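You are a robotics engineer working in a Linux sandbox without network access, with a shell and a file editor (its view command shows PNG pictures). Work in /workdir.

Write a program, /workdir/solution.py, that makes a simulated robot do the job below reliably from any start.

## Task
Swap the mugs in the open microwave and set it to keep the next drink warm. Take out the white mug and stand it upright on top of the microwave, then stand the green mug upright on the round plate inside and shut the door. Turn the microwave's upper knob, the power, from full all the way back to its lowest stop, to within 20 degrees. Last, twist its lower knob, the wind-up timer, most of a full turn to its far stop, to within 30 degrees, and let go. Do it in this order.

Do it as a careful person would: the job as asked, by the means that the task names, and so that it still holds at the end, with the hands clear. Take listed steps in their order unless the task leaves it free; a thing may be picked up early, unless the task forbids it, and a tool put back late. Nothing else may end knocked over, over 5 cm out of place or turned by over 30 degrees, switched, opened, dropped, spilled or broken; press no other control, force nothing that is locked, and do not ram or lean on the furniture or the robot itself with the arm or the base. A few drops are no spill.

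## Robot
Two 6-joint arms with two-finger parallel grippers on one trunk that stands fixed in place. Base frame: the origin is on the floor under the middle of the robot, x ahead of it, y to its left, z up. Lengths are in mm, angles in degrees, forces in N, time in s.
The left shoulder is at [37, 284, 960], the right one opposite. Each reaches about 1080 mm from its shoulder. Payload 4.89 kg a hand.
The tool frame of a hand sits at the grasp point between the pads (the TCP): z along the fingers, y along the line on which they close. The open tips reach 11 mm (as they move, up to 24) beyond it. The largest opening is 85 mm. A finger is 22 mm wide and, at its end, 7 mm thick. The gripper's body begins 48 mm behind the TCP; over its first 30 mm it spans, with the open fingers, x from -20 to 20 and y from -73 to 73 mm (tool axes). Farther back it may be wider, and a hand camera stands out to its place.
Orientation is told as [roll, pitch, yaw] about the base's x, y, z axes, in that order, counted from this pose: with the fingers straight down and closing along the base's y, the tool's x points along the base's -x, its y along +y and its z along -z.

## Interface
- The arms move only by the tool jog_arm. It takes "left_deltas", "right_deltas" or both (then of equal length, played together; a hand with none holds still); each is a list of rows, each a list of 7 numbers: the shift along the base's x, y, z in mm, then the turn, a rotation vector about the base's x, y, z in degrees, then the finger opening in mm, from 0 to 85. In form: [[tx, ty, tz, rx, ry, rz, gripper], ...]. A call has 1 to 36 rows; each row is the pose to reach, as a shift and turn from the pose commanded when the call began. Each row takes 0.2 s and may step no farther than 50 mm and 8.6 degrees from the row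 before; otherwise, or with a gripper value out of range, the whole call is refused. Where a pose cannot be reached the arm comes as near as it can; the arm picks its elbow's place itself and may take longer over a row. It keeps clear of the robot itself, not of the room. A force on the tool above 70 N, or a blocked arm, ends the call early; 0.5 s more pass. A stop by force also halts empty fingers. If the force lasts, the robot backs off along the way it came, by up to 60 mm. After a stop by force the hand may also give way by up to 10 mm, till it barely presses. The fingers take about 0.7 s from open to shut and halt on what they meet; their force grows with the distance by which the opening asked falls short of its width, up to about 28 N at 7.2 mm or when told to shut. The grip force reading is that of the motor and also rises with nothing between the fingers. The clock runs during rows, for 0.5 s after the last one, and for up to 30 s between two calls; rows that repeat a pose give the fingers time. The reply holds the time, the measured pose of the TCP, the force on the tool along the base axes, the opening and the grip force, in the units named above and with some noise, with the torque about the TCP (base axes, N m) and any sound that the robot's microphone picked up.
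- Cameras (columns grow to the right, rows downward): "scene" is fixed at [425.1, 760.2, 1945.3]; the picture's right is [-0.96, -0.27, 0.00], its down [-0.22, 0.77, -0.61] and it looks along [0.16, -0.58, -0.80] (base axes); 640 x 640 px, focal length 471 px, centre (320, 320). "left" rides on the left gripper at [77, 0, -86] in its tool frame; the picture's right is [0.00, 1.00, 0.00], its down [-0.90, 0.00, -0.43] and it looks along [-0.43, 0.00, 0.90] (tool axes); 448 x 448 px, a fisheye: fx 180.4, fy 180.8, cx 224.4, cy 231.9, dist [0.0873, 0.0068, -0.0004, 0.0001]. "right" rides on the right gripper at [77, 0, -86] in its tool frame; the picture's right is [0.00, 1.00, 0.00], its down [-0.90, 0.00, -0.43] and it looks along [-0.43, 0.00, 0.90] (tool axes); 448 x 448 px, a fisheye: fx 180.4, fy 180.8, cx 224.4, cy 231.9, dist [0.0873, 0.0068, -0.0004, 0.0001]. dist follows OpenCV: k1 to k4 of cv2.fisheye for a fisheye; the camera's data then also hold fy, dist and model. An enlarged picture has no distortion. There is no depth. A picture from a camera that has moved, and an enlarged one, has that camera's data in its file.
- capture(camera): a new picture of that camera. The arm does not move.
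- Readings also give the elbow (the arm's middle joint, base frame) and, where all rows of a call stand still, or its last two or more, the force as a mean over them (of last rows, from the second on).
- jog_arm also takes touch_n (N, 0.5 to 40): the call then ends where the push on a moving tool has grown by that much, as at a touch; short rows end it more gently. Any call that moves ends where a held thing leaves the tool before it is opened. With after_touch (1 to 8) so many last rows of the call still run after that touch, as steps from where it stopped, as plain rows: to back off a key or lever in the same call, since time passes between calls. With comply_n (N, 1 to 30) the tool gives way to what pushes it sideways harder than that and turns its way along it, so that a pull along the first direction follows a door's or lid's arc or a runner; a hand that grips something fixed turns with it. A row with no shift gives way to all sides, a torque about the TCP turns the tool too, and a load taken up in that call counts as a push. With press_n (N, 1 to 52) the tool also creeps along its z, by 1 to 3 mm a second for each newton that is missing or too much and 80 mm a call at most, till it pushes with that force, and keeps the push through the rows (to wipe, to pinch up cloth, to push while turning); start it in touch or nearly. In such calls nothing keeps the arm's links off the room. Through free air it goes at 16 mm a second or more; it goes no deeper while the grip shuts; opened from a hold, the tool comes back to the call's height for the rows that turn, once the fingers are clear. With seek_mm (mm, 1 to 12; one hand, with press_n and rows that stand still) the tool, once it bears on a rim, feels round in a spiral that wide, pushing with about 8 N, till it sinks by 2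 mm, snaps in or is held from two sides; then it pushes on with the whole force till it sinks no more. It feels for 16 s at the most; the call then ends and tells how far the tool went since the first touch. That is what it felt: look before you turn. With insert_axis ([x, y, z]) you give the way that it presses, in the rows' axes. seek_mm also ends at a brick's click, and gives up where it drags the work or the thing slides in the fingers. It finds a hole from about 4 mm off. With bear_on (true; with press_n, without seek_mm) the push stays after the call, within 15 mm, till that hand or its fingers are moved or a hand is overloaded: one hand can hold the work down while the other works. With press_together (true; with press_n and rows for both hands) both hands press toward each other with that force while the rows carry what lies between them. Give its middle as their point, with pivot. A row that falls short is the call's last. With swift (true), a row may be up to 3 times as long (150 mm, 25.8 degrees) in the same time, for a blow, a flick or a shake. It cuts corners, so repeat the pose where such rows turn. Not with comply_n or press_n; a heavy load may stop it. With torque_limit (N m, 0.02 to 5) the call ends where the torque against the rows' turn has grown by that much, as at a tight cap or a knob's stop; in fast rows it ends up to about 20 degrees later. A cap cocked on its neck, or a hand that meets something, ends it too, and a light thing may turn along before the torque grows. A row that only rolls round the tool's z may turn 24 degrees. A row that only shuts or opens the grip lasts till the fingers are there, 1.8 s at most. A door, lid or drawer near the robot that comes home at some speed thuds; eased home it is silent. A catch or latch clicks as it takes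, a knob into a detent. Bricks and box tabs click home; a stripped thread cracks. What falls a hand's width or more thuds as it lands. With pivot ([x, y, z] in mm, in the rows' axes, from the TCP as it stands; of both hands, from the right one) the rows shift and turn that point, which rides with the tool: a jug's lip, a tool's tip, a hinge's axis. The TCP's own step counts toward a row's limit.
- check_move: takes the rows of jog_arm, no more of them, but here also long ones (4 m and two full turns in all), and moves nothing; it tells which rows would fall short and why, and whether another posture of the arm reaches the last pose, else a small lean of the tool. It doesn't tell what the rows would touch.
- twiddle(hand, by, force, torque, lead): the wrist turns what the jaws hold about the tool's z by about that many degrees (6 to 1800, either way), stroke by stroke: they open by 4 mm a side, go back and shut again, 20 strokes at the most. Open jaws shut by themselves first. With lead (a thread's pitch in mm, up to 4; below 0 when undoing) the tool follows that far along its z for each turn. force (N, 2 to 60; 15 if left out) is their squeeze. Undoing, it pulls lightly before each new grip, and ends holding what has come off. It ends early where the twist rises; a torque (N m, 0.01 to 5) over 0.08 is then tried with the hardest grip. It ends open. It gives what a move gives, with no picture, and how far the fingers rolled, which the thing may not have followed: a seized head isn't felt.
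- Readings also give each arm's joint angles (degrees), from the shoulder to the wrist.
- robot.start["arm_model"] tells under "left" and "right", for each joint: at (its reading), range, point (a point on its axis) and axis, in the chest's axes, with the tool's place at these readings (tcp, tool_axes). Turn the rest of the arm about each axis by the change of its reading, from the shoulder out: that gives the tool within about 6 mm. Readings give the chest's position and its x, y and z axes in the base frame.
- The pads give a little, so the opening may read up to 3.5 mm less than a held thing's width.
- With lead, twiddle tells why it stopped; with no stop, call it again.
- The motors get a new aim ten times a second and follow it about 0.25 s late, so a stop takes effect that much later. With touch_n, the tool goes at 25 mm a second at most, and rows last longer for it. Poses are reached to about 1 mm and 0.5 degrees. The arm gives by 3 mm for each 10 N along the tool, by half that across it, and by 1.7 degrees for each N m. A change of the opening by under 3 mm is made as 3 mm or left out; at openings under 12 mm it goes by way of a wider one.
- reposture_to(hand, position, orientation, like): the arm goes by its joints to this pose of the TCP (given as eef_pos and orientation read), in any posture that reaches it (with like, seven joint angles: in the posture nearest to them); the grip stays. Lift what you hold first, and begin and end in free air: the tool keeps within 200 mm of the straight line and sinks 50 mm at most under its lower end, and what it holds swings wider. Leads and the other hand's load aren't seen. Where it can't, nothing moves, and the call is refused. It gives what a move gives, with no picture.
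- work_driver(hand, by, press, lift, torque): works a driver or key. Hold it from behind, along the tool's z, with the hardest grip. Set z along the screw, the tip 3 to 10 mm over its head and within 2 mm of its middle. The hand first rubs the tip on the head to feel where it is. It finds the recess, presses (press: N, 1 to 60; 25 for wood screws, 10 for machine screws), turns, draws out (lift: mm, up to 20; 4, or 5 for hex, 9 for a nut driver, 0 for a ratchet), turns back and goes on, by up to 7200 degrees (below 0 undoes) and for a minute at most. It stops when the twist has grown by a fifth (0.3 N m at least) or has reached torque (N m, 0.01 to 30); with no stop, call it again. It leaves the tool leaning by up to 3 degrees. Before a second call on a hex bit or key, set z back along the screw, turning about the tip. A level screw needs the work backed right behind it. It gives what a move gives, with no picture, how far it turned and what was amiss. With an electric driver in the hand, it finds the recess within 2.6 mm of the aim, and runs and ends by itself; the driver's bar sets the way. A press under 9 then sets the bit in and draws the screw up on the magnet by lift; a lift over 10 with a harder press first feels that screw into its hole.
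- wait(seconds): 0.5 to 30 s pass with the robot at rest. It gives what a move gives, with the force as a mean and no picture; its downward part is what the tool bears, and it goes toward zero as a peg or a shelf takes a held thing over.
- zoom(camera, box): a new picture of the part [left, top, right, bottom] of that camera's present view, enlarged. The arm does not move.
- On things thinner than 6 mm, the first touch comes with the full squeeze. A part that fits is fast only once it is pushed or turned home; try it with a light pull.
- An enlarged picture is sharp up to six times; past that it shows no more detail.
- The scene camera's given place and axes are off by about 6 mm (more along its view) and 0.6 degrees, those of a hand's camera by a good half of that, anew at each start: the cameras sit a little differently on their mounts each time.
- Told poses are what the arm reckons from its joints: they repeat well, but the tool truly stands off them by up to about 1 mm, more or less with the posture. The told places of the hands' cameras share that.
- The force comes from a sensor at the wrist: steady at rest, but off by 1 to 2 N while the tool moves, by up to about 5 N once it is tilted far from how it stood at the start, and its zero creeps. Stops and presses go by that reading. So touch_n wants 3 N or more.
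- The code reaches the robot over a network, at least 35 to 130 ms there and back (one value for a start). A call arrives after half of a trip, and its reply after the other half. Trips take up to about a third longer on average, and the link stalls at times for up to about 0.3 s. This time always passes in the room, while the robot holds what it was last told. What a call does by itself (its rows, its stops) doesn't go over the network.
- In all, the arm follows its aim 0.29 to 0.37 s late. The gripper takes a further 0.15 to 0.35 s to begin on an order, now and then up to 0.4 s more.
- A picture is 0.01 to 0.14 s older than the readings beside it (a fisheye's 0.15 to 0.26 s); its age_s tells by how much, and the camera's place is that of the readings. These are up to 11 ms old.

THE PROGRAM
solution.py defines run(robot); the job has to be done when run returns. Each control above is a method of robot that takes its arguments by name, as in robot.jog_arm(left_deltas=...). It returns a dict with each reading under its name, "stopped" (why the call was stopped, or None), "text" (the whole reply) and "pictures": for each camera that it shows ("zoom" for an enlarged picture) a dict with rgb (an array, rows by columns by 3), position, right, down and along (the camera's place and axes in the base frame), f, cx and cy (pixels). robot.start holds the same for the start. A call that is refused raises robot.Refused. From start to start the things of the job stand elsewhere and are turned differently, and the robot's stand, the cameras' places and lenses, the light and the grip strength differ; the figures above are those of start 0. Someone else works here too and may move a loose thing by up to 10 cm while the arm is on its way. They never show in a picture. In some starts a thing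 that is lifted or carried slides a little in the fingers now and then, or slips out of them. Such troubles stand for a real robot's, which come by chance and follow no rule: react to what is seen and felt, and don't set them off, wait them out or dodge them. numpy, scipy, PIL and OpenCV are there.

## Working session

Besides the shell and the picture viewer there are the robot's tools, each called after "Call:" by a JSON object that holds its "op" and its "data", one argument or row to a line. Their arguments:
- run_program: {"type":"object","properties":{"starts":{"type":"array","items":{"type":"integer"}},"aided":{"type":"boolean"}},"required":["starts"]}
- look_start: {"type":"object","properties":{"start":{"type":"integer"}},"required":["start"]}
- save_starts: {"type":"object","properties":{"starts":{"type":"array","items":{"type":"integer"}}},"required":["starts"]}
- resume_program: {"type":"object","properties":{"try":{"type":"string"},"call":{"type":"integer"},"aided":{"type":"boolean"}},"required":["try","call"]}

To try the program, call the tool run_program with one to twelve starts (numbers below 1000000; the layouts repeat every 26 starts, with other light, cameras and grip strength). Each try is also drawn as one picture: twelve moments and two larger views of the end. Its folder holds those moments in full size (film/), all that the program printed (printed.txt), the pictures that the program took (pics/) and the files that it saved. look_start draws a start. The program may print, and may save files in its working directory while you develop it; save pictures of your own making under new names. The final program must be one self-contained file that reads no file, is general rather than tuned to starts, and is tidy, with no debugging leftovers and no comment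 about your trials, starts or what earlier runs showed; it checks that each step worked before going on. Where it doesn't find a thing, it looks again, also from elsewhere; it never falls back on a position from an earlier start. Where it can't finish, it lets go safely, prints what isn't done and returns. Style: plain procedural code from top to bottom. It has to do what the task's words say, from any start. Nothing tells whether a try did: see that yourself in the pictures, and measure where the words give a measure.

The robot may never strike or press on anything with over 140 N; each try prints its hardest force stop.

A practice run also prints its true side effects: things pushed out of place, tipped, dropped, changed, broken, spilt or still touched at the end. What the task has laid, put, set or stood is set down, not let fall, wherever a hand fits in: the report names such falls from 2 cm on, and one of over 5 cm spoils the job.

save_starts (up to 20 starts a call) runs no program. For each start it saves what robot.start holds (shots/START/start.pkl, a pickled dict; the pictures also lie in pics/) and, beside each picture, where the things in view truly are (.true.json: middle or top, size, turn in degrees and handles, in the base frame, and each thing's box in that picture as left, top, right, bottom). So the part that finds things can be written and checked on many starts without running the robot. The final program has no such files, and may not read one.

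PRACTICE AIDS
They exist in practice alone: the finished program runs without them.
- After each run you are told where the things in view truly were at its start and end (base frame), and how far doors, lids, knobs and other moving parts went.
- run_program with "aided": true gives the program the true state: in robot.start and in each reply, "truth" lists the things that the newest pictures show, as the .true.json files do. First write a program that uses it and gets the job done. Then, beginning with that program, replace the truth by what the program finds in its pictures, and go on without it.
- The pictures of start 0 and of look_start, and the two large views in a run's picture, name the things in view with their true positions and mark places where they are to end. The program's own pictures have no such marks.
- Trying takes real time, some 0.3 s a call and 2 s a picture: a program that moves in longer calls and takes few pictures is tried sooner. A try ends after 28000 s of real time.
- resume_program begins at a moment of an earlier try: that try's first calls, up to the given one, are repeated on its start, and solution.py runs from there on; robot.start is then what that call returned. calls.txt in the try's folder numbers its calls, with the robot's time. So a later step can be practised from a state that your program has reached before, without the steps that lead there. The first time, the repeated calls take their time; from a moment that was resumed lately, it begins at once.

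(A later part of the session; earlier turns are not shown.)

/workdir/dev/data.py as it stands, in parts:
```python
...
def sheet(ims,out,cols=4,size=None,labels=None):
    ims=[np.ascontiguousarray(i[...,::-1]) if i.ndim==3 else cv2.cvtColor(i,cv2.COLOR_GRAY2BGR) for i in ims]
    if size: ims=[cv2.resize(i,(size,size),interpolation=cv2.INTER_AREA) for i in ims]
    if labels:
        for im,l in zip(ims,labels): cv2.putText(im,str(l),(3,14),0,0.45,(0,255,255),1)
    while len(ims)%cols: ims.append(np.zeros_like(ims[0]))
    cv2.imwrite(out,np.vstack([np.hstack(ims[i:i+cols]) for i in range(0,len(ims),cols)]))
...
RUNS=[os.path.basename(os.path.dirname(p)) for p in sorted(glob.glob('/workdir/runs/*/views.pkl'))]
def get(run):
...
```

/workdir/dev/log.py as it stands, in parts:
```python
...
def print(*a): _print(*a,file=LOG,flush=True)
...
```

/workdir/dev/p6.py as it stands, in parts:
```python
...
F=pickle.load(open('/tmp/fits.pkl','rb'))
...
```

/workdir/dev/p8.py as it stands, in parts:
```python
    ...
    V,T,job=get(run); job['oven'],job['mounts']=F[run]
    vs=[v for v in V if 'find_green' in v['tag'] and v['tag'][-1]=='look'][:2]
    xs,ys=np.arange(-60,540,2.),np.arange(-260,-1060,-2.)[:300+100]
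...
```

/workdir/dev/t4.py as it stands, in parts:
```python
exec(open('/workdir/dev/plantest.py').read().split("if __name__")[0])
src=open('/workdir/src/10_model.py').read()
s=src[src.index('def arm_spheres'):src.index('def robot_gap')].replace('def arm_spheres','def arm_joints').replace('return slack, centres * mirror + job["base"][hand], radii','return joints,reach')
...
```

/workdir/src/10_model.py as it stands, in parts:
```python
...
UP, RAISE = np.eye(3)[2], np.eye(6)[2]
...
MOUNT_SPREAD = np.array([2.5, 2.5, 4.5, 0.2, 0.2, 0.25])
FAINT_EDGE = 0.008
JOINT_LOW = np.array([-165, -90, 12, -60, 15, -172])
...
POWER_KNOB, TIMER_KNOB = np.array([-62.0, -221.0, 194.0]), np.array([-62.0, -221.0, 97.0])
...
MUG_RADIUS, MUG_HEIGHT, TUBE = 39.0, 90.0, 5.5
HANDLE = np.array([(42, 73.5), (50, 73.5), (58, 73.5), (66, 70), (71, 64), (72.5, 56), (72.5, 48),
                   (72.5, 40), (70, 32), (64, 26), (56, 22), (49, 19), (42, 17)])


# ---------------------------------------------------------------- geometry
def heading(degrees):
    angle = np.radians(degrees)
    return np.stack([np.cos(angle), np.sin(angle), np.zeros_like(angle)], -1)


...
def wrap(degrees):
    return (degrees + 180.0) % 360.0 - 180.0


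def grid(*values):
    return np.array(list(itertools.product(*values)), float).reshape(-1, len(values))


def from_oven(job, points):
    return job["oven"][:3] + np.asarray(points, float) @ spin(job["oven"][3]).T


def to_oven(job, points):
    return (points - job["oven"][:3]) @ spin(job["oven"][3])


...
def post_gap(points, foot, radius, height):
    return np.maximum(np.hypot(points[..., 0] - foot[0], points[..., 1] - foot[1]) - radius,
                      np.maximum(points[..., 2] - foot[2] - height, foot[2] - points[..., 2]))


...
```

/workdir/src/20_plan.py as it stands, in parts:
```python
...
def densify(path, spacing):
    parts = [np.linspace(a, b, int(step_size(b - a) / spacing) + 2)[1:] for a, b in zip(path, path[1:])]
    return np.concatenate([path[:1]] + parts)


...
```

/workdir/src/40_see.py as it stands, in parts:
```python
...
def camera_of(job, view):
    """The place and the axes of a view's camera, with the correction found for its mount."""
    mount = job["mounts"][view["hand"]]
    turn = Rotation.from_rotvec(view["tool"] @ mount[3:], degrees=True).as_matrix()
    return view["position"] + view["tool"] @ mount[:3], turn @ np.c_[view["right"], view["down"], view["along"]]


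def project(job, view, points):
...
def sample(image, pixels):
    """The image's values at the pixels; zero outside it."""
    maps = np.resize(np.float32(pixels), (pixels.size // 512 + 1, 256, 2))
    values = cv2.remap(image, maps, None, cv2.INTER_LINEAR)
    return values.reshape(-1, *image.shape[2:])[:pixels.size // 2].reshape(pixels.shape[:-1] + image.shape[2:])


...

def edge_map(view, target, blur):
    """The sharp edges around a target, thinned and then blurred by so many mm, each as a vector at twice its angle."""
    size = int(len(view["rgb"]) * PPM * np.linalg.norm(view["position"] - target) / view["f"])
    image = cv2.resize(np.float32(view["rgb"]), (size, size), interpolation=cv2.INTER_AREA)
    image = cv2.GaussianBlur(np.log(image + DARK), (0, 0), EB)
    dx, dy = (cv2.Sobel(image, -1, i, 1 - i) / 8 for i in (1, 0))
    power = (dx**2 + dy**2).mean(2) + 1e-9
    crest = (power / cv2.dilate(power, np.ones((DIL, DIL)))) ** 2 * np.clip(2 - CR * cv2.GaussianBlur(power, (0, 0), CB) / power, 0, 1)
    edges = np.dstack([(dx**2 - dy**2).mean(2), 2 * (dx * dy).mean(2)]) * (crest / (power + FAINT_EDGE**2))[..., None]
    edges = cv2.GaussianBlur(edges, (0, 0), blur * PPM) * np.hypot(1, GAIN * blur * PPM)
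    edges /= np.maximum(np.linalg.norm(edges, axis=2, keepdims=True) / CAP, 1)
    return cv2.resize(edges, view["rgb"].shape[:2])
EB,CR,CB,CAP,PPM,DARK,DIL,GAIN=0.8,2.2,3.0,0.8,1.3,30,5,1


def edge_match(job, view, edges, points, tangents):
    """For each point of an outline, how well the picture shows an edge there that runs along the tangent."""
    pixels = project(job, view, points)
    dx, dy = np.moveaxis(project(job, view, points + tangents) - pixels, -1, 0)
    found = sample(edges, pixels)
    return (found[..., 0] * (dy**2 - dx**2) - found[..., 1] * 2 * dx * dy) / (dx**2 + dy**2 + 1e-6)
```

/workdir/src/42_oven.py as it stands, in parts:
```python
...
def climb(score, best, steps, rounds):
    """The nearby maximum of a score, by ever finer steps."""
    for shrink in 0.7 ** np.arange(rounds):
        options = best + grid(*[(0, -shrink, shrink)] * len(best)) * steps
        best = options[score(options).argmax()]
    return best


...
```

```bash
cd /workdir; export OMP_NUM_THREADS=1 OPENBLAS_NUM_THREADS=1; sed -i 's/if verbose and (abs(e\[1\])>2.5.*): print/if verbose and (abs(e[1])>3 or abs(e[0])>5 or abs(e[2])>2.5 or (kind=="find" and abs(R[-1][5])>3) or s<0.24 or fs>s*0.75): print/' dev/p9.py
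(python dev/p9.py 'PW=1;GAIN=2;DIL=3;EB=0.6;v' 'PW=1;GAIN=3;DIL=3;EB=0.7;P0=0.05' 'PW=1;GAIN=2;DIL=3;EB=0.7;CR=3' > /tmp/o1 &  python dev/p9.py 'PW=1;GAIN=2;DIL=3;EB=0.7;FAINT_EDGE=0.015' 'PW=1;GAIN=2;DIL=3;EB=0.7;DARK=12' 'PW=1;GAIN=2;DIL=3;EB=0.8;PPM=1.7;CB=4' > /tmp/o2; wait); cat /tmp/o1 /tmp/o2
```

```text
PW=1;GAIN=2;DIL=3;EB=0.6;v
016_start0 41 again green 0 [-6.2  1.4 -0.1] hand -32 (rel -12) s 0.40 false 0.10 2
016_start3 21 again white 52 [-3.9 -2.   0.2] hand 12 (rel -102) s 0.26 false 0.28 21
018_start11 35 again green 0 [-3.3 -4.4  1.4] hand 2 (rel -44) s 0.40 false 0.18 5
018_start11 47 again green 0 [ 2.6 -3.1  2.2] hand -0 (rel -42) s 0.23 false 0.19 6
018_start14 19 again white 52 [-1.5 -1.2  1.4] hand -10 (rel -126) s 0.24 false 0.20 56
018_start14 21 again white 52 [-0.2 -1.3  1.8] hand -5 (rel -127) s 0.27 false 0.22 64
018_start14 47 again green 0 [-0.3  3.2  0.6] hand 0 (rel 144) s 0.31 false 0.09 28
018_start14 55 again green 52 [-2.6 -1.   0.4] hand 8 (rel -99) s 0.33 false 0.30 56
018_start2 27 again white 270 [-2.3  1.9  2.8] hand -1 (rel 179) s 0.43 false 0.14 36
018_start4 19 again white 270 [-0.8 -0.7  2.8] hand -116 (rel 167) s 0.43 false 0.16 18
018_start4 25 find green 0 [ 6.6  0.3 -1.2] hand 0 (rel -120) s 0.22 false 0.07 28
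018_start5 35 again green 0 [-3.8 -3.3  1.4] hand 6 (rel -73) s 0.31 false 0.13 45
021_start31 21 again white 52 [-4.8 -1.9 -2.5] hand 10 (rel -99) s 0.25 false 0.33 25
021_start36 13 again white 52 [0.5 0.9 2.8] hand 40 (rel 25) s 0.40 false 0.17 27
021_start36 29 again white 52 [-5.3  1.1  0.1] hand -8 (rel 90) s 0.26 false 0.17 20
021_start36 35 again white 270 [-29.2  13.7  -0.6] hand -136 (rel 90) s 0.22 false 0.20 9
   1 1 15 med [0.45 0.04] sd [1.18 0.68 0.5  0.  ] min s 0.37 max false 0.07 margin [ 6.53  8.61 11.44] bad pos 0 bad handle 0
   1 0 14 med [0.37 0.07] sd [1.22 0.91 0.99 0.74] min s 0.22 max false 0.1 margin [3.3  3.51 5.14] bad pos 0 bad handle 0
   0 1 48 med [0.35 0.14] sd [ 1.11  1.64  0.6  10.73] min s 0.22 max false 0.33 margin [0.78 1.36 2.76] bad pos 1 bad handle 22
   0 0 44 med [0.35 0.15] sd [2.38 1.22 0.81 4.07] min s 0.23 max false 0.3 margin [1.11 1.66 2.27] bad pos 1 bad handle 9
PW=1;GAIN=3;DIL=3;EB=0.7;P0=0.05
   1 1 15 med [0.52 0.02] sd [0.95 0.79 0.44 0.  ] min s 0.42 max false 0.07 margin [ 6.09  9.09 22.96] bad pos 0 bad handle 2
   1 0 14 med [0.44 0.08] sd [1.37 0.9  1.02 0.74] min s 0.26 max false 0.12 margin [3.36 3.51 5.99] bad pos 0 bad handle 0
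   0 1 48 med [0.4  0.14] sd [1.16 1.49 0.67 9.62] min s 0.21 max false 0.26 margin [0.95 1.5  2.98] bad pos 0 bad handle 21
   0 0 44 med [0.4  0.15] sd [1.88 1.23 0.77 5.18] min s 0.29 max false 0.24 margin [1.41 1.75 2.63] bad pos 2 bad handle 10
PW=1;GAIN=2;DIL=3;EB=0.7;CR=3
   1 1 15 med [0.38 0.03] sd [0.98 0.74 0.47 0.  ] min s 0.28 max false 0.07 margin [ 6.48  6.58 12.44] bad pos 0 bad handle 0
   1 0 14 med [0.3  0.05] sd [1.14 0.84 1.58 0.74] min s 0.18 max false 0.07 margin [3.22 3.83 5.87] bad pos 0 bad handle 0
   0 1 48 med [0.29 0.12] sd [1.53 1.65 0.61 4.81] min s 0.18 max false 0.27 margin [0.8  1.44 2.55] bad pos 1 bad handle 14
   0 0 44 med [0.3  0.11] sd [2.58 1.26 0.82 2.96] min s 0.19 max false 0.26 margin [0.92 1.71 2.58] bad pos 2 bad handle 7
PW=1;GAIN=2;DIL=3;EB=0.7;FAINT_EDGE=0.015
   1 1 15 med [0.44 0.04] sd [1.   0.74 0.54 0.  ] min s 0.36 max false 0.06 margin [ 7.79  8.18 11.21] bad pos 0 bad handle 0
   1 0 14 med [0.37 0.07] sd [1.27 0.9  0.98 0.74] min s 0.22 max false 0.08 margin [2.62 3.63 5.63] bad pos 0 bad handle 0
   0 1 48 med [0.35 0.13] sd [1.06 1.58 0.64 6.29] min s 0.19 max false 0.31 margin [0.82 1.31 2.87] bad pos 1 bad handle 19
   0 0 44 med [0.34 0.13] sd [2.12 1.24 0.87 4.81] min s 0.23 max false 0.29 margin [1.09 1.64 2.51] bad pos 1 bad handle 9
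PW=1;GAIN=2;DIL=3;EB=0.7;DARK=12
   1 1 15 med [0.46 0.04] sd [1.37 0.56 0.49 0.  ] min s 0.37 max false 0.07 margin [ 6.4   8.82 11.38] bad pos 0 bad handle 0
   1 0 14 med [0.38 0.07] sd [1.25 0.81 1.09 0.74] min s 0.22 max false 0.1 margin [3.37 3.4  5.24] bad pos 0 bad handle 0
   0 1 48 med [0.35 0.14] sd [ 1.2   1.58  0.68 11.1 ] min s 0.19 max false 0.33 margin [0.8  1.36 2.71] bad pos 1 bad handle 23
   0 0 44 med [0.34 0.15] sd [2.44 1.27 0.89 4.44] min s 0.24 max false 0.3 margin [1.08 1.67 2.29] bad pos 1 bad handle 9
PW=1;GAIN=2;DIL=3;EB=0.8;PPM=1.7;CB=4
   1 1 15 med [0.48 0.04] sd [1.04 0.88 0.42 0.  ] min s 0.4 max false 0.07 margin [ 7.01  7.77 13.1 ] bad pos 0 bad handle 1
   1 0 14 med [0.41 0.08] sd [1.09 0.86 1.44 1.11] min s 0.24 max false 0.11 margin [3.35 3.47 5.05] bad pos 0 bad handle 0
   0 1 48 med [0.39 0.14] sd [1.04 1.42 0.54 9.99] min s 0.27 max false 0.35 margin [0.77 1.45 2.93] bad pos 0 bad handle 22
   0 0 44 med [0.39 0.15] sd [2.41 1.36 0.88 3.7 ] min s 0.26 max false 0.33 margin [1.07 1.64 2.45] bad pos 1 bad handle 10
```

```bash
cd /workdir; export OMP_NUM_THREADS=1 OPENBLAS_NUM_THREADS=1; cat > dev/p11.py <<'E'
exec(open('/workdir/dev/p6.py').read().split("if __name__")[0])
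def kcases():
  for run in RUNS:
    if run not in F: continue
    V,T,job=get(run); job['oven'],job['mounts']=F[run]; job['door']=0
    for v in V:
        if v['tag'][-1]=='enlarge' and 'read_knob' in v['tag']:
            nm='power' if 'turn_power_down' in v['tag'] else 'timer'
            tr=[t['now'] for t in v['truth'] if nm in t['name']]
            yield run,job,v,POWER_KNOB if nm=='power' else TIMER_KNOB,tr[0]
if __name__=='__main__':
  K=list(kcases()); print(len(K))
  ims=[];lab=[]
  for run,job,v,k,a in K[::2][:20]:
    im=v['rgb'].copy(); p=project(job,v,from_oven(job,k)); cv2.circle(im,tuple(p.round().astype(int)),3,(255,0,0),-1)
    ims.append(im); lab.append(f"{run[4:]} {v['hand']} {a}")
  sheet(ims,'/tmp/a.png',5,320,lab)
E
python dev/p11.py
```

```text
39
```

View /tmp/a.png

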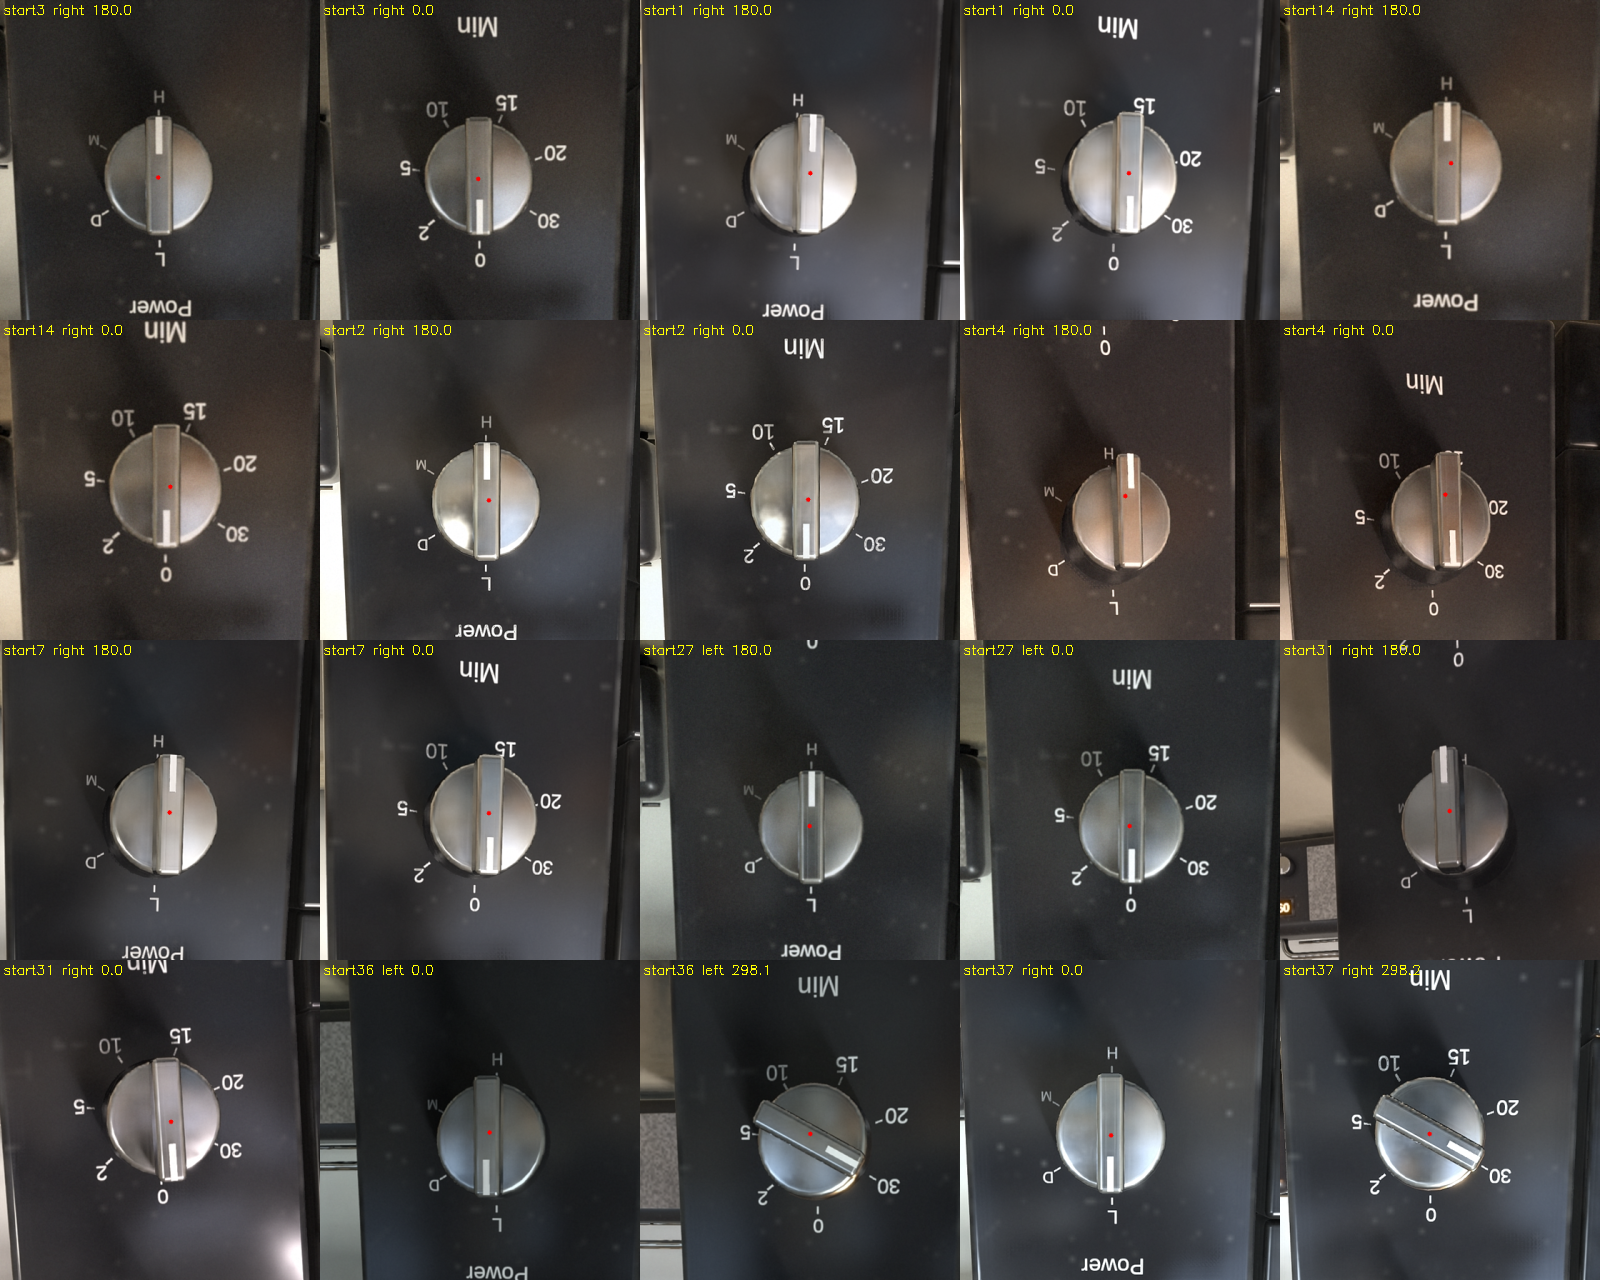

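```bash
cd /workdir; export OMP_NUM_THREADS=1 OPENBLAS_NUM_THREADS=1; python - <<'E'
s=open('src/40_see.py').read()
a=s.index('def edge_map'); b=s.index('def edge_match')
s=s[:a]+'''def edge_map(view, target, blur):
    """The sharp edges around a target, thinned and then blurred by so many mm, each as a vector at twice its angle."""
    size = int(len(view["rgb"]) * PIXELS_PER_MM * np.linalg.norm(view["position"] - target) / view["f"])
    image = cv2.resize(np.float32(view["rgb"]), (size, size), interpolation=cv2.INTER_AREA)
    image = cv2.GaussianBlur(np.log(image + 30), (0, 0), 0.75)
    dx, dy = (cv2.Sobel(image, -1, i, 1 - i) / 8 for i in (1, 0))
    power = (dx**2 + dy**2).mean(2) + 1e-9
    crest = (power / cv2.dilate(power, np.ones((3, 3)))) ** 2
    sharp = np.clip(2 - 2.4 * cv2.GaussianBlur(power, (0, 0), 3.5) / power, 0, 1)
    edges = np.dstack([(dx**2 - dy**2).mean(2), 2 * (dx * dy).mean(2)])
    edges *= (crest * sharp / (power + FAINT_EDGE**2))[..., None]
    edges = cv2.GaussianBlur(edges, (0, 0), blur * PIXELS_PER_MM) * 3.7 * blur * PIXELS_PER_MM
    edges /= np.maximum(np.linalg.norm(edges, axis=2, keepdims=True), 1)
    return cv2.resize(edges, view["rgb"].shape[:2])


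'''+s[b:]
open('src/40_see.py','w').write(s)
s=open('src/10_model.py').read()
s=s.replace("FAINT_EDGE = 0.008","PIXELS_PER_MM, FAINT_EDGE = 1.5, 0.01")
s=s.replace("(42, 17)])\n","(42, 17)])\nMUG_ARCS = np.array([(38.5, 3, 0), (38.5, 88.7, 0), (36, 90, 0), (35, 88.5, 180), (38, 89.5, 180)])\n")
open('src/10_model.py','w').write(s)
E
cat > src/44_mug.py <<'E'
# ---------------------------------------------------------------- seeing the mugs

def body_match(job, view, edges, feet):
    """How well the picture shows both sides, the foot and the rim of a mug standing at each of these places."""
    toward = camera_of(job, view)[0] - feet
    facing = np.degrees(np.arctan2(toward[:, 1:2], toward[:, :1]))
    graze = np.degrees(np.arccos(np.minimum(MUG_RADIUS / np.hypot(toward[:, :1], toward[:, 1:2]), 1)))
    heights = np.tile(np.linspace(6, 84, 14), 2)[:, None]
    sides = heading(facing + graze * np.repeat([-1, 1], 14)) * MUG_RADIUS + UP * heights
    arcs = np.repeat(MUG_ARCS if toward[0, 2] > MUG_HEIGHT + 15 else MUG_ARCS[:2], 6, axis=0)
    angles = facing + arcs[:, 2] + np.resize(np.linspace(-65, 65, 6), len(arcs))
    points = np.concatenate([sides, heading(angles) * arcs[:, :1] + UP * arcs[:, 1:2]], 1)
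    tangents = np.concatenate([np.broadcast_to(UP, sides.shape), heading(angles + 90)], 1)
    match = edge_match(job, view, edges, feet[:, None] + points, tangents)
    parts = np.stack([part.mean(1) for part in np.split(match, (14, 28, 34), axis=1)])
    return np.maximum(parts + 0.06, 1e-3).prod(0) ** 0.25 - 0.06


def fit_body(job, views, middle, span):
    """The foot of the likeliest upright mug within span mm of a point on a surface, and how well it matches."""
    def match(feet):
        seen = [body_match(job, view, edges, feet) for view, edges in zip(views, maps)]
        return np.mean(seen, axis=0) - 0.005 * (feet[:, 2] - middle[2]) ** 2

    maps = [edge_map(view, middle, 2.0) for view in views]
    feet = middle + grid(*[np.arange(-span, span + 1, 3.0)] * 2, [0])
    foot = feet[match(feet).argmax()]
    for blur in (1.2, 0.6):
        maps = [edge_map(view, middle, blur) for view in views]
        foot = climb(match, foot, np.array([1.5, 1.5, 1]) * blur, 8)
    return foot, match(foot[None])[0]


def handle_match(job, view, foot, bearings):
    """For each bearing, how much of a handle's outline the picture shows; what is hidden counts for nothing."""
    line = densify(HANDLE, 4)
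    middle = foot + heading(bearings)[:, None] * line[:, :1] + UP * line[:, 1:]
    tangents = np.gradient(middle, axis=1)
    back = camera_of(job, view)[0] - middle
    back /= np.linalg.norm(back, axis=2, keepdims=True)
    across = np.cross(tangents, back)
    length = np.linalg.norm(across, axis=2)
    points = middle + np.multiply.outer([1 - TUBE, TUBE - 1], across / length[..., None])
    rays = points[..., None, :] + back[:, :, None] * np.arange(0, 120, 8)[:, None]
    shown = post_gap(rays, foot, MUG_RADIUS, MUG_HEIGHT).min(-1) > 1.5
    match = edge_match(job, view, edge_map(view, foot, HBL), points, tangents / 4)
    return (shown * length * (HM * match.min(0) + (1 - HM) * match - HB)).sum((0, 2))
HB,HM,HBL=0.15,0.5,0.8


def find_mug(job, views, middle, span):
    """The mug that stands upright within span mm of a point on a surface, or None."""
    foot, match = fit_body(job, views, middle, span)
    job['dbg']=match
    if match < SURE:
        return None
    bearings = np.arange(-180, 180, 1.5)
    shown = sum(handle_match(job, view, foot, bearings) for view in views)
    job['dbg2']=shown
    smoothed = sum(weight * np.roll(shown, step) for step, weight in zip(range(-2, 3), (1, 2, 3, 2, 1)))
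    return np.r_[foot, bearings[smoothed.argmax()]]
SURE=-1
E
cat > src/46_rest.py <<'E'
# ---------------------------------------------------------------- seeing the counter and the knobs

def hues_from_above(job, view, height):
    """The picture laid onto a level plane over the counter: its colours without their brightness."""
    cells = from_oven(job, np.c_[COUNTER_CELLS.reshape(-1, 2), np.full(COUNTER_CELLS[..., 0].size, height)])
    colours = sample(view["rgb"], project(job, view, cells)).reshape(*COUNTER_CELLS.shape[:2], 3)
    colours = np.log(cv2.GaussianBlur(np.float32(colours), (0, 0), 1) + 8)
    return colours - colours.mean(2, keepdims=True)


def spot_green(job, views):
    """The point on the counter over which all views show the most green, or None."""
    green = np.min([hues_from_above(job, view, MUG_HEIGHT / 2)[..., 1] for view in views], axis=0)
    green = cv2.GaussianBlur(green - np.median(green), (0, 0), 5)
    job['dbg']=green.max()
    return from_oven(job, np.r_[COUNTER_CELLS.reshape(-1, 2)[green.argmax()], 0]) if green.max() > 0.05 else None


def find_clutter(job, views):
    """Boxes around whatever else than the green mug differs in colour from the counter."""
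    hues = [hues_from_above(job, view, 10) for view in views]
    hues = [hue - np.median(hue[:60].reshape(-1, 3), axis=0) for hue in hues]
    odd = np.min([np.linalg.norm(hue, axis=2) * (hue[..., 1] < 0.6 * np.linalg.norm(hue, axis=2)) for hue in hues], axis=0)
    job['dbg2']=odd
    mask = cv2.morphologyEx(np.uint8(odd > 0.19), cv2.MORPH_OPEN, np.ones((7, 7)))
    boxes = [[(*COUNTER_CELLS[top, left] - 15, 0), (*COUNTER_CELLS[top + rows - 1, left + columns - 1] + 15, 100)]
             for left, top, columns, rows, _ in cv2.connectedComponentsWithStats(mask)[2][1:]]
    return np.reshape(np.float32(boxes), (-1, 2, 3))
COUNTER_CELLS = np.stack(np.meshgrid(np.arange(-30, 400, 4.0), np.arange(-1000, -300, 4.0), indexing="ij"), -1)


def pointer_angle(job, view, knob):
    """The angle of the white mark on a knob's blade, clockwise from straight up; None if it does not stand out."""
    angles = np.arange(-24, 336, 2.0)
    along = heading(angles)[:, [2, 1, 0]] * [1, -1, 1]
    across = np.cross(along, [1, 0, 0])
    mark = (knob + grid([0], *[np.arange(-4, 4.1, 0.5)] * 2))[:, None, None] + np.linspace(9, 18, 7)[:, None, None, None] * along
    gray = cv2.GaussianBlur(np.log(np.float32(view["rgb"]).mean(2) + 10), (0, 0), 1.2)
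    return mark
E
python - <<'E'
s=open('/workdir/src/46_rest.py').read()
a=s.index('    mark = (knob')
s=s[:a]+'''    hubs = knob + grid([0], *[np.arange(-4, 4.1, 0.5)] * 2)
    mark = hubs[:, None, None] + along[:, None] * np.linspace(9, 18, 7)[:, None]
    gray = cv2.GaussianBlur(np.float32(view["rgb"]).mean(2), (0, 0), 1.2)
    a, b, c, d = (sample(gray, project(job, view, from_oven(job, mark + aside * across[:, None])))
                  for aside in (-2.4, -0.6, 0.6, 2.4))
    contrast = ((np.minimum(b, c) - np.maximum(a, d)) / (np.maximum(b, c) + 10))
    contrast = (contrast.mean(2) + contrast.min(2)).max(0) / 2
    job['dbg']=contrast
    return angles[contrast.argmax()] if contrast.max() > 0.03 else None
'''
open('/workdir/src/46_rest.py','w').write(s)
E
cat > dev/p12.py <<'E'
exec(open('/workdir/dev/p11.py').read().split("if __name__")[0])
R=[]
for run,job,v,k,a in kcases():
    t=time.time(); g=pointer_angle(job,v,k); c=job['dbg']; an=np.arange(-24,336,2.)
    R.append((run[4:],round(float(g-a),1) if g is not None else None,round(float(c.max()),2),round(float(c[abs(wrap(an-a))>20].max()),2)))
print(R,time.time()-t)
E
python dev/p12.py; python dev/p9.py 'HB=0.15;v'
```

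```text
HB=0.15;v
018_start11 35 again green 0 [-3.3 -4.4  1.5] hand 2 (rel -44) s 0.59 false 0.23 6
018_start11 47 again green 0 [-2.7 -3.7  1.9] hand 80 (rel -42) s 0.47 false 0.27 3
018_start14 19 again white 52 [-1.4 -1.2  1.4] hand -10 (rel -126) s 0.31 false 0.26 66
018_start14 21 again white 52 [-0.  -1.3  1.8] hand -5 (rel -127) s 0.33 false 0.31 74
018_start14 47 again green 0 [-0.6  3.2  0.7] hand 0 (rel 144) s 0.44 false 0.11 25
018_start2 27 again white 270 [-2.4  1.9  2.8] hand -1 (rel 179) s 0.62 false 0.15 41
018_start4 25 find green 0 [ 6.6  0.2 -1.2] hand 0 (rel -120) s 0.32 false 0.09 19
018_start5 35 again green 0 [-3.7 -3.   1.4] hand 6 (rel -73) s 0.43 false 0.15 65
021_start31 21 again white 52 [-4.6 -1.8 -2.6] hand 10 (rel -99) s 0.35 false 0.30 27
   1 1 15 med [0.64 0.02] sd [0.98 1.02 0.32 0.  ] min s 0.51 max false 0.08 margin [ 6.83 12.09 26.96] bad pos 0 bad handle 0
   1 0 14 med [0.54 0.08] sd [1.42 0.88 1.3  1.11] min s 0.32 max false 0.13 margin [3.45 3.6  7.23] bad pos 0 bad handle 0
   0 1 48 med [0.49 0.17] sd [0.97 1.5  0.68 5.92] min s 0.31 max false 0.31 margin [1.06 1.54 2.95] bad pos 0 bad handle 17
   0 0 44 med [0.5  0.18] sd [2.11 1.2  0.81 5.55] min s 0.37 max false 0.29 margin [1.47 1.73 2.77] bad pos 1 bad handle 12Traceback (most recent call last):
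  File "/workdir/dev/p12.py", line 1, in <module>
    exec(open('/workdir/dev/p11.py').read().split("if __name__")[0])
    ~~~~^^^^^^^^^^^^^^^^^^^^^^^^^^^^^^^^^^^^^^^^^^^^^^^^^^^^^^^^^^^^
  File "<string>", line 1
    exec(open('/workdir/dev/p6.py').read().split("
                                                 ^
SyntaxError: unterminated string literal (detected at line 1)
```

```bash
cd /workdir; export OMP_NUM_THREADS=1 OPENBLAS_NUM_THREADS=1; sed -i "1s/.*/exec(open('\/workdir\/dev\/p11.py').read().rsplit(\"if __name__\",1)[0])/" dev/p12.py; python dev/p12.py
cat > dev/p13.py <<'E'
exec(open('/workdir/dev/p6.py').read().split("if __name__")[0])
ims=[];lab=[]
for run in sys.argv[1:] or RUNS:
    if run not in F: continue
    V,T,job=get(run); job['oven'],job['mounts']=F[run]
    vs=[v for v in V if ('find_green' in v['tag'] or 'survey' in v['tag']) and v['tag'][-1]=='look'][:2]
    if not vs: continue
    g=spot_green(job,vs); s=job['dbg']; B=find_clutter(job,vs); odd=job['dbg2']
    print(run,'green',to_oven(job,T['green'][:3]).round(),None if g is None else (g-T['green'][:3]).round(),f'{s:.2f}',len(B))
    cells=from_oven(job,np.c_[COUNTER_CELLS.reshape(-1,2),np.full(odd.size,10)])
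    im=sample(vs[1]['rgb'],project(job,vs[1],cells)).reshape(*odd.shape,3); im=(255*(im/255)**0.6).astype(np.uint8)
    im=np.vstack([im,np.repeat(np.clip(odd*700,0,255).astype(np.uint8)[...,None],3,2)]); im=cv2.resize(im,None,fx=2,fy=2)
    for lo,hi in B:
        p=lambda q:(int((q[1]+1000)/2),int((q[0]+30)/2)); cv2.rectangle(im,p(lo),p(hi),(255,0,0),1)
    ims.append(im); lab.append(run[4:])
sheet(ims,'/tmp/a.png',5,None,lab)
E
python dev/p13.py
```

```text
[('start3', 0.0, 0.37, 0.08), ('start3', 0.0, 0.32, 0.05), ('start3', 0.0, 0.29, 0.07), ('start3', 1.9, 0.26, 0.05), ('start1', 0.0, 0.21, 0.05), ('start1', -2.0, 0.12, 0.04), ('start1', 182.0, 0.11, 0.11), ('start1', -0.1, 0.09, 0.03), ('start14', 2.0, 0.35, 0.06), ('start14', 0.0, 0.22, 0.06), ('start14', 0.0, 0.21, 0.07), ('start14', -0.1, 0.23, 0.03), ('start2', 0.0, 0.29, 0.06), ('start2', 0.0, 0.25, 0.05), ('start2', 0.0, 0.16, 0.06), ('start2', -0.2, 0.19, 0.09), ('start4', -2.0, 0.23, 0.05), ('start4', 0.0, 0.29, 0.01), ('start4', 0.0, 0.27, 0.05), ('start4', -0.2, 0.27, 0.06), ('start7', 2.0, 0.27, 0.04), ('start7', 0.0, 0.17, 0.06), ('start7', 0.0, 0.2, 0.07), ('start7', -2.1, 0.22, 0.03), ('start27', 0.0, 0.37, 0.12), ('start27', 0.0, 0.34, 0.08), ('start27', 0.0, 0.38, 0.05), ('start27', -0.2, 0.38, 0.01), ('start31', 0.0, 0.43, 0.02), ('start31', 0.0, 0.27, 0.03), ('start31', 0.0, 0.29, 0.06), ('start36', 0.0, 0.41, 0.05), ('start36', -2.0, 0.35, 0.06), ('start36', 0.0, 0.38, 0.04), ('start36', -0.1, 0.37, 0.07), ('start37', -2.0, 0.33, 0.07), ('start37', 0.0, 0.28, 0.06), ('start37', 0.0, 0.29, 0.07), ('start37', -0.2, 0.3, 0.04)] 0.11283040046691895
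013_start0 green [ 146. -548.    0.] [-16.  -3.  -0.] 0.18 3
016_start0 green [ 144. -549.    1.] [-14.  -3.  -1.] 0.17 3
016_start3 green [ 269. -473.   -1.] [-7.  5.  1.] 0.21 3
018_start1 green [ 207. -405.   -1.] [-13.   1.   1.] 0.20 3
018_start11 green [ 335. -532.    1.] [-1.  0. -1.] 0.23 3
018_start14 green [ 188. -320.    1.] [-10.  -4.  -1.] 0.18 3
018_start2 green [ 222. -434.   -0.] [-12.  -6.   0.] 0.23 3
018_start4 green [  19. -399.    0.] [-17. -13.  -0.] 0.14 3
018_start5 green [ 213. -358.   -0.] [-7.  2.  0.] 0.19 3
018_start7 green [ 257. -539.    0.] [-7.  3. -0.] 0.20 3
019_start0 green [ 146. -548.    1.] [-16.  -4.  -1.] 0.18 3
019_start11 green [ 335. -532.    1.] [-1. -0. -1.] 0.24 3
020_start0 green [ 145. -549.    1.] [-15.  -3.  -1.] 0.19 3
021_start27 green [ 203. -407.    0.] [-13.  -1.  -0.] 0.21 3
021_start31 green [ 215. -358.   -1.] [-5.  2.  1.] 0.20 3
021_start36 green [ 108. -444.    1.] [-14.  -4.  -1.] 0.16 3
021_start37 green [ 339. -530.   -2.] [-1. -2.  2.] 0.21 3
```

View /tmp/a.png

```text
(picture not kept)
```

```bash
cd /workdir; export OMP_NUM_THREADS=1 OPENBLAS_NUM_THREADS=1; cat > /tmp/k.py <<'E'
exec(open('/workdir/dev/p11.py').read().rsplit("if __name__",1)[0])
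ims=[]
for run,job,v,k,a in kcases():
    if run.endswith(('start1','start2')):
        P=from_oven(job,k+grid([0],np.arange(25,-25,-.125),np.arange(25,-25,-.125))).reshape(400,400,3).transpose(1,0,2)
        ims.append(sample(v['rgb'],project(job,v,P)))
sheet(ims,'/tmp/a.png',4)
E
python /tmp/k.py
```

```text
(no output)
```

View /tmp/a.png

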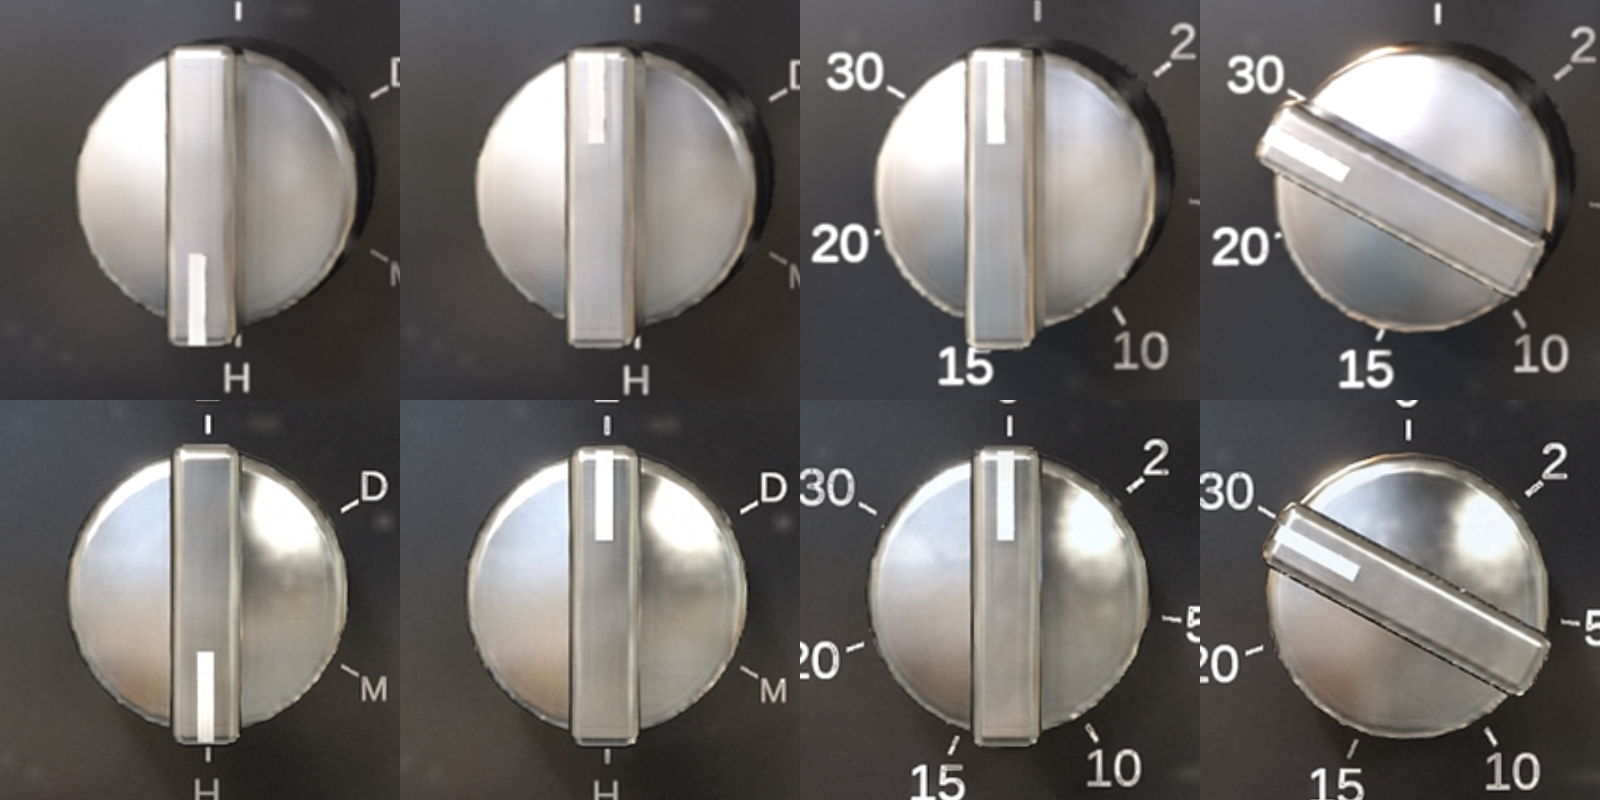

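```bash
cd /workdir; export OMP_NUM_THREADS=1 OPENBLAS_NUM_THREADS=1; python - <<'E'
s=open('/workdir/src/46_rest.py').read()
a=s.index('def pointer_angle')
s=s[:a]+'''def pointer_angle(job, view, knob):
    """The angle of the white mark on a knob's blade, clockwise from straight up; None if it does not stand out."""
    def shade(radius, aside):
        points = hubs[:, None] + radius * along + aside * np.cross(along, [1, 0, 0])
        return sample(gray, project(job, view, from_oven(job, points)))

    angles = np.arange(-24, 336, 2.0)
    along = heading(angles)[:, ::-1] * [1, -1, 1]
    hubs = knob + grid([0], *[np.arange(-4, 4.1, 0.5)] * 2)
    gray = cv2.GaussianBlur(np.log(np.float32(view["rgb"]).mean(2) + 10), (0, 0), 1.0)
    flanks = np.array([np.minimum(shade(radius, 0.5) - shade(radius, 1.8), shade(radius, -0.5) - shade(radius, -1.8))
                       for radius in np.linspace(8.5, 16.5, 7)])
    contrast = np.minimum(flanks.mean(0), shade(8.5, 0) - shade(5.5, 0)).max(0)
    angle = angles[contrast.argmax()]
    job['dbg']=contrast
    return angle if contrast.max() > 1.5 * contrast[np.abs(wrap(angles - angle)) > 40].max() + 0.01 else None
'''
s=s.replace("- 15, 0)","- 20, 0)").replace("+ 15, 100)","+ 20, 100)")
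open('/workdir/src/46_rest.py','w').write(s)
E
sed -i 's/>20\].max/>40].max/' dev/p12.py; python dev/p12.py
```

```text
[('start3', 2.0, 0.57, 0.08), ('start3', -2.0, 0.48, 0.08), ('start3', 0.0, 0.45, 0.09), ('start3', -0.1, 0.43, 0.12), ('start1', 6.0, 0.3, 0.07), ('start1', None, 0.09, 0.06), ('start1', 0.0, 0.2, 0.1), ('start1', 3.9, 0.16, 0.08), ('start14', 2.0, 0.59, 0.04), ('start14', -2.0, 0.43, 0.05), ('start14', 2.0, 0.44, 0.09), ('start14', -0.1, 0.37, 0.1), ('start2', 0.0, 0.49, 0.04), ('start2', 0.0, 0.36, 0.07), ('start2', 2.0, 0.39, 0.08), ('start2', -0.2, 0.34, 0.13), ('start4', 2.0, 0.51, 0.06), ('start4', 0.0, 0.39, 0.04), ('start4', 2.0, 0.53, 0.19), ('start4', None, 0.39, 0.32), ('start7', 6.0, 0.31, 0.08), ('start7', 0.0, 0.2, 0.06), ('start7', -4.0, 0.3, 0.07), ('start7', -0.1, 0.32, 0.13), ('start27', -2.0, 0.76, 0.2), ('start27', 2.0, 0.88, 0.13), ('start27', -2.0, 0.86, 0.1), ('start27', -0.2, 0.8, 0.06), ('start31', 0.0, 0.56, 0.07), ('start31', 2.0, 0.35, 0.08), ('start31', -2.0, 0.56, 0.15), ('start36', -2.0, 0.65, 0.1), ('start36', -2.0, 0.53, 0.09), ('start36', 0.0, 0.57, 0.06), ('start36', -0.1, 0.61, 0.16), ('start37', 0.0, 0.65, 0.15), ('start37', -2.0, 0.57, 0.07), ('start37', -2.0, 0.53, 0.17), ('start37', 1.8, 0.5, 0.07)] 0.059423208236694336
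```

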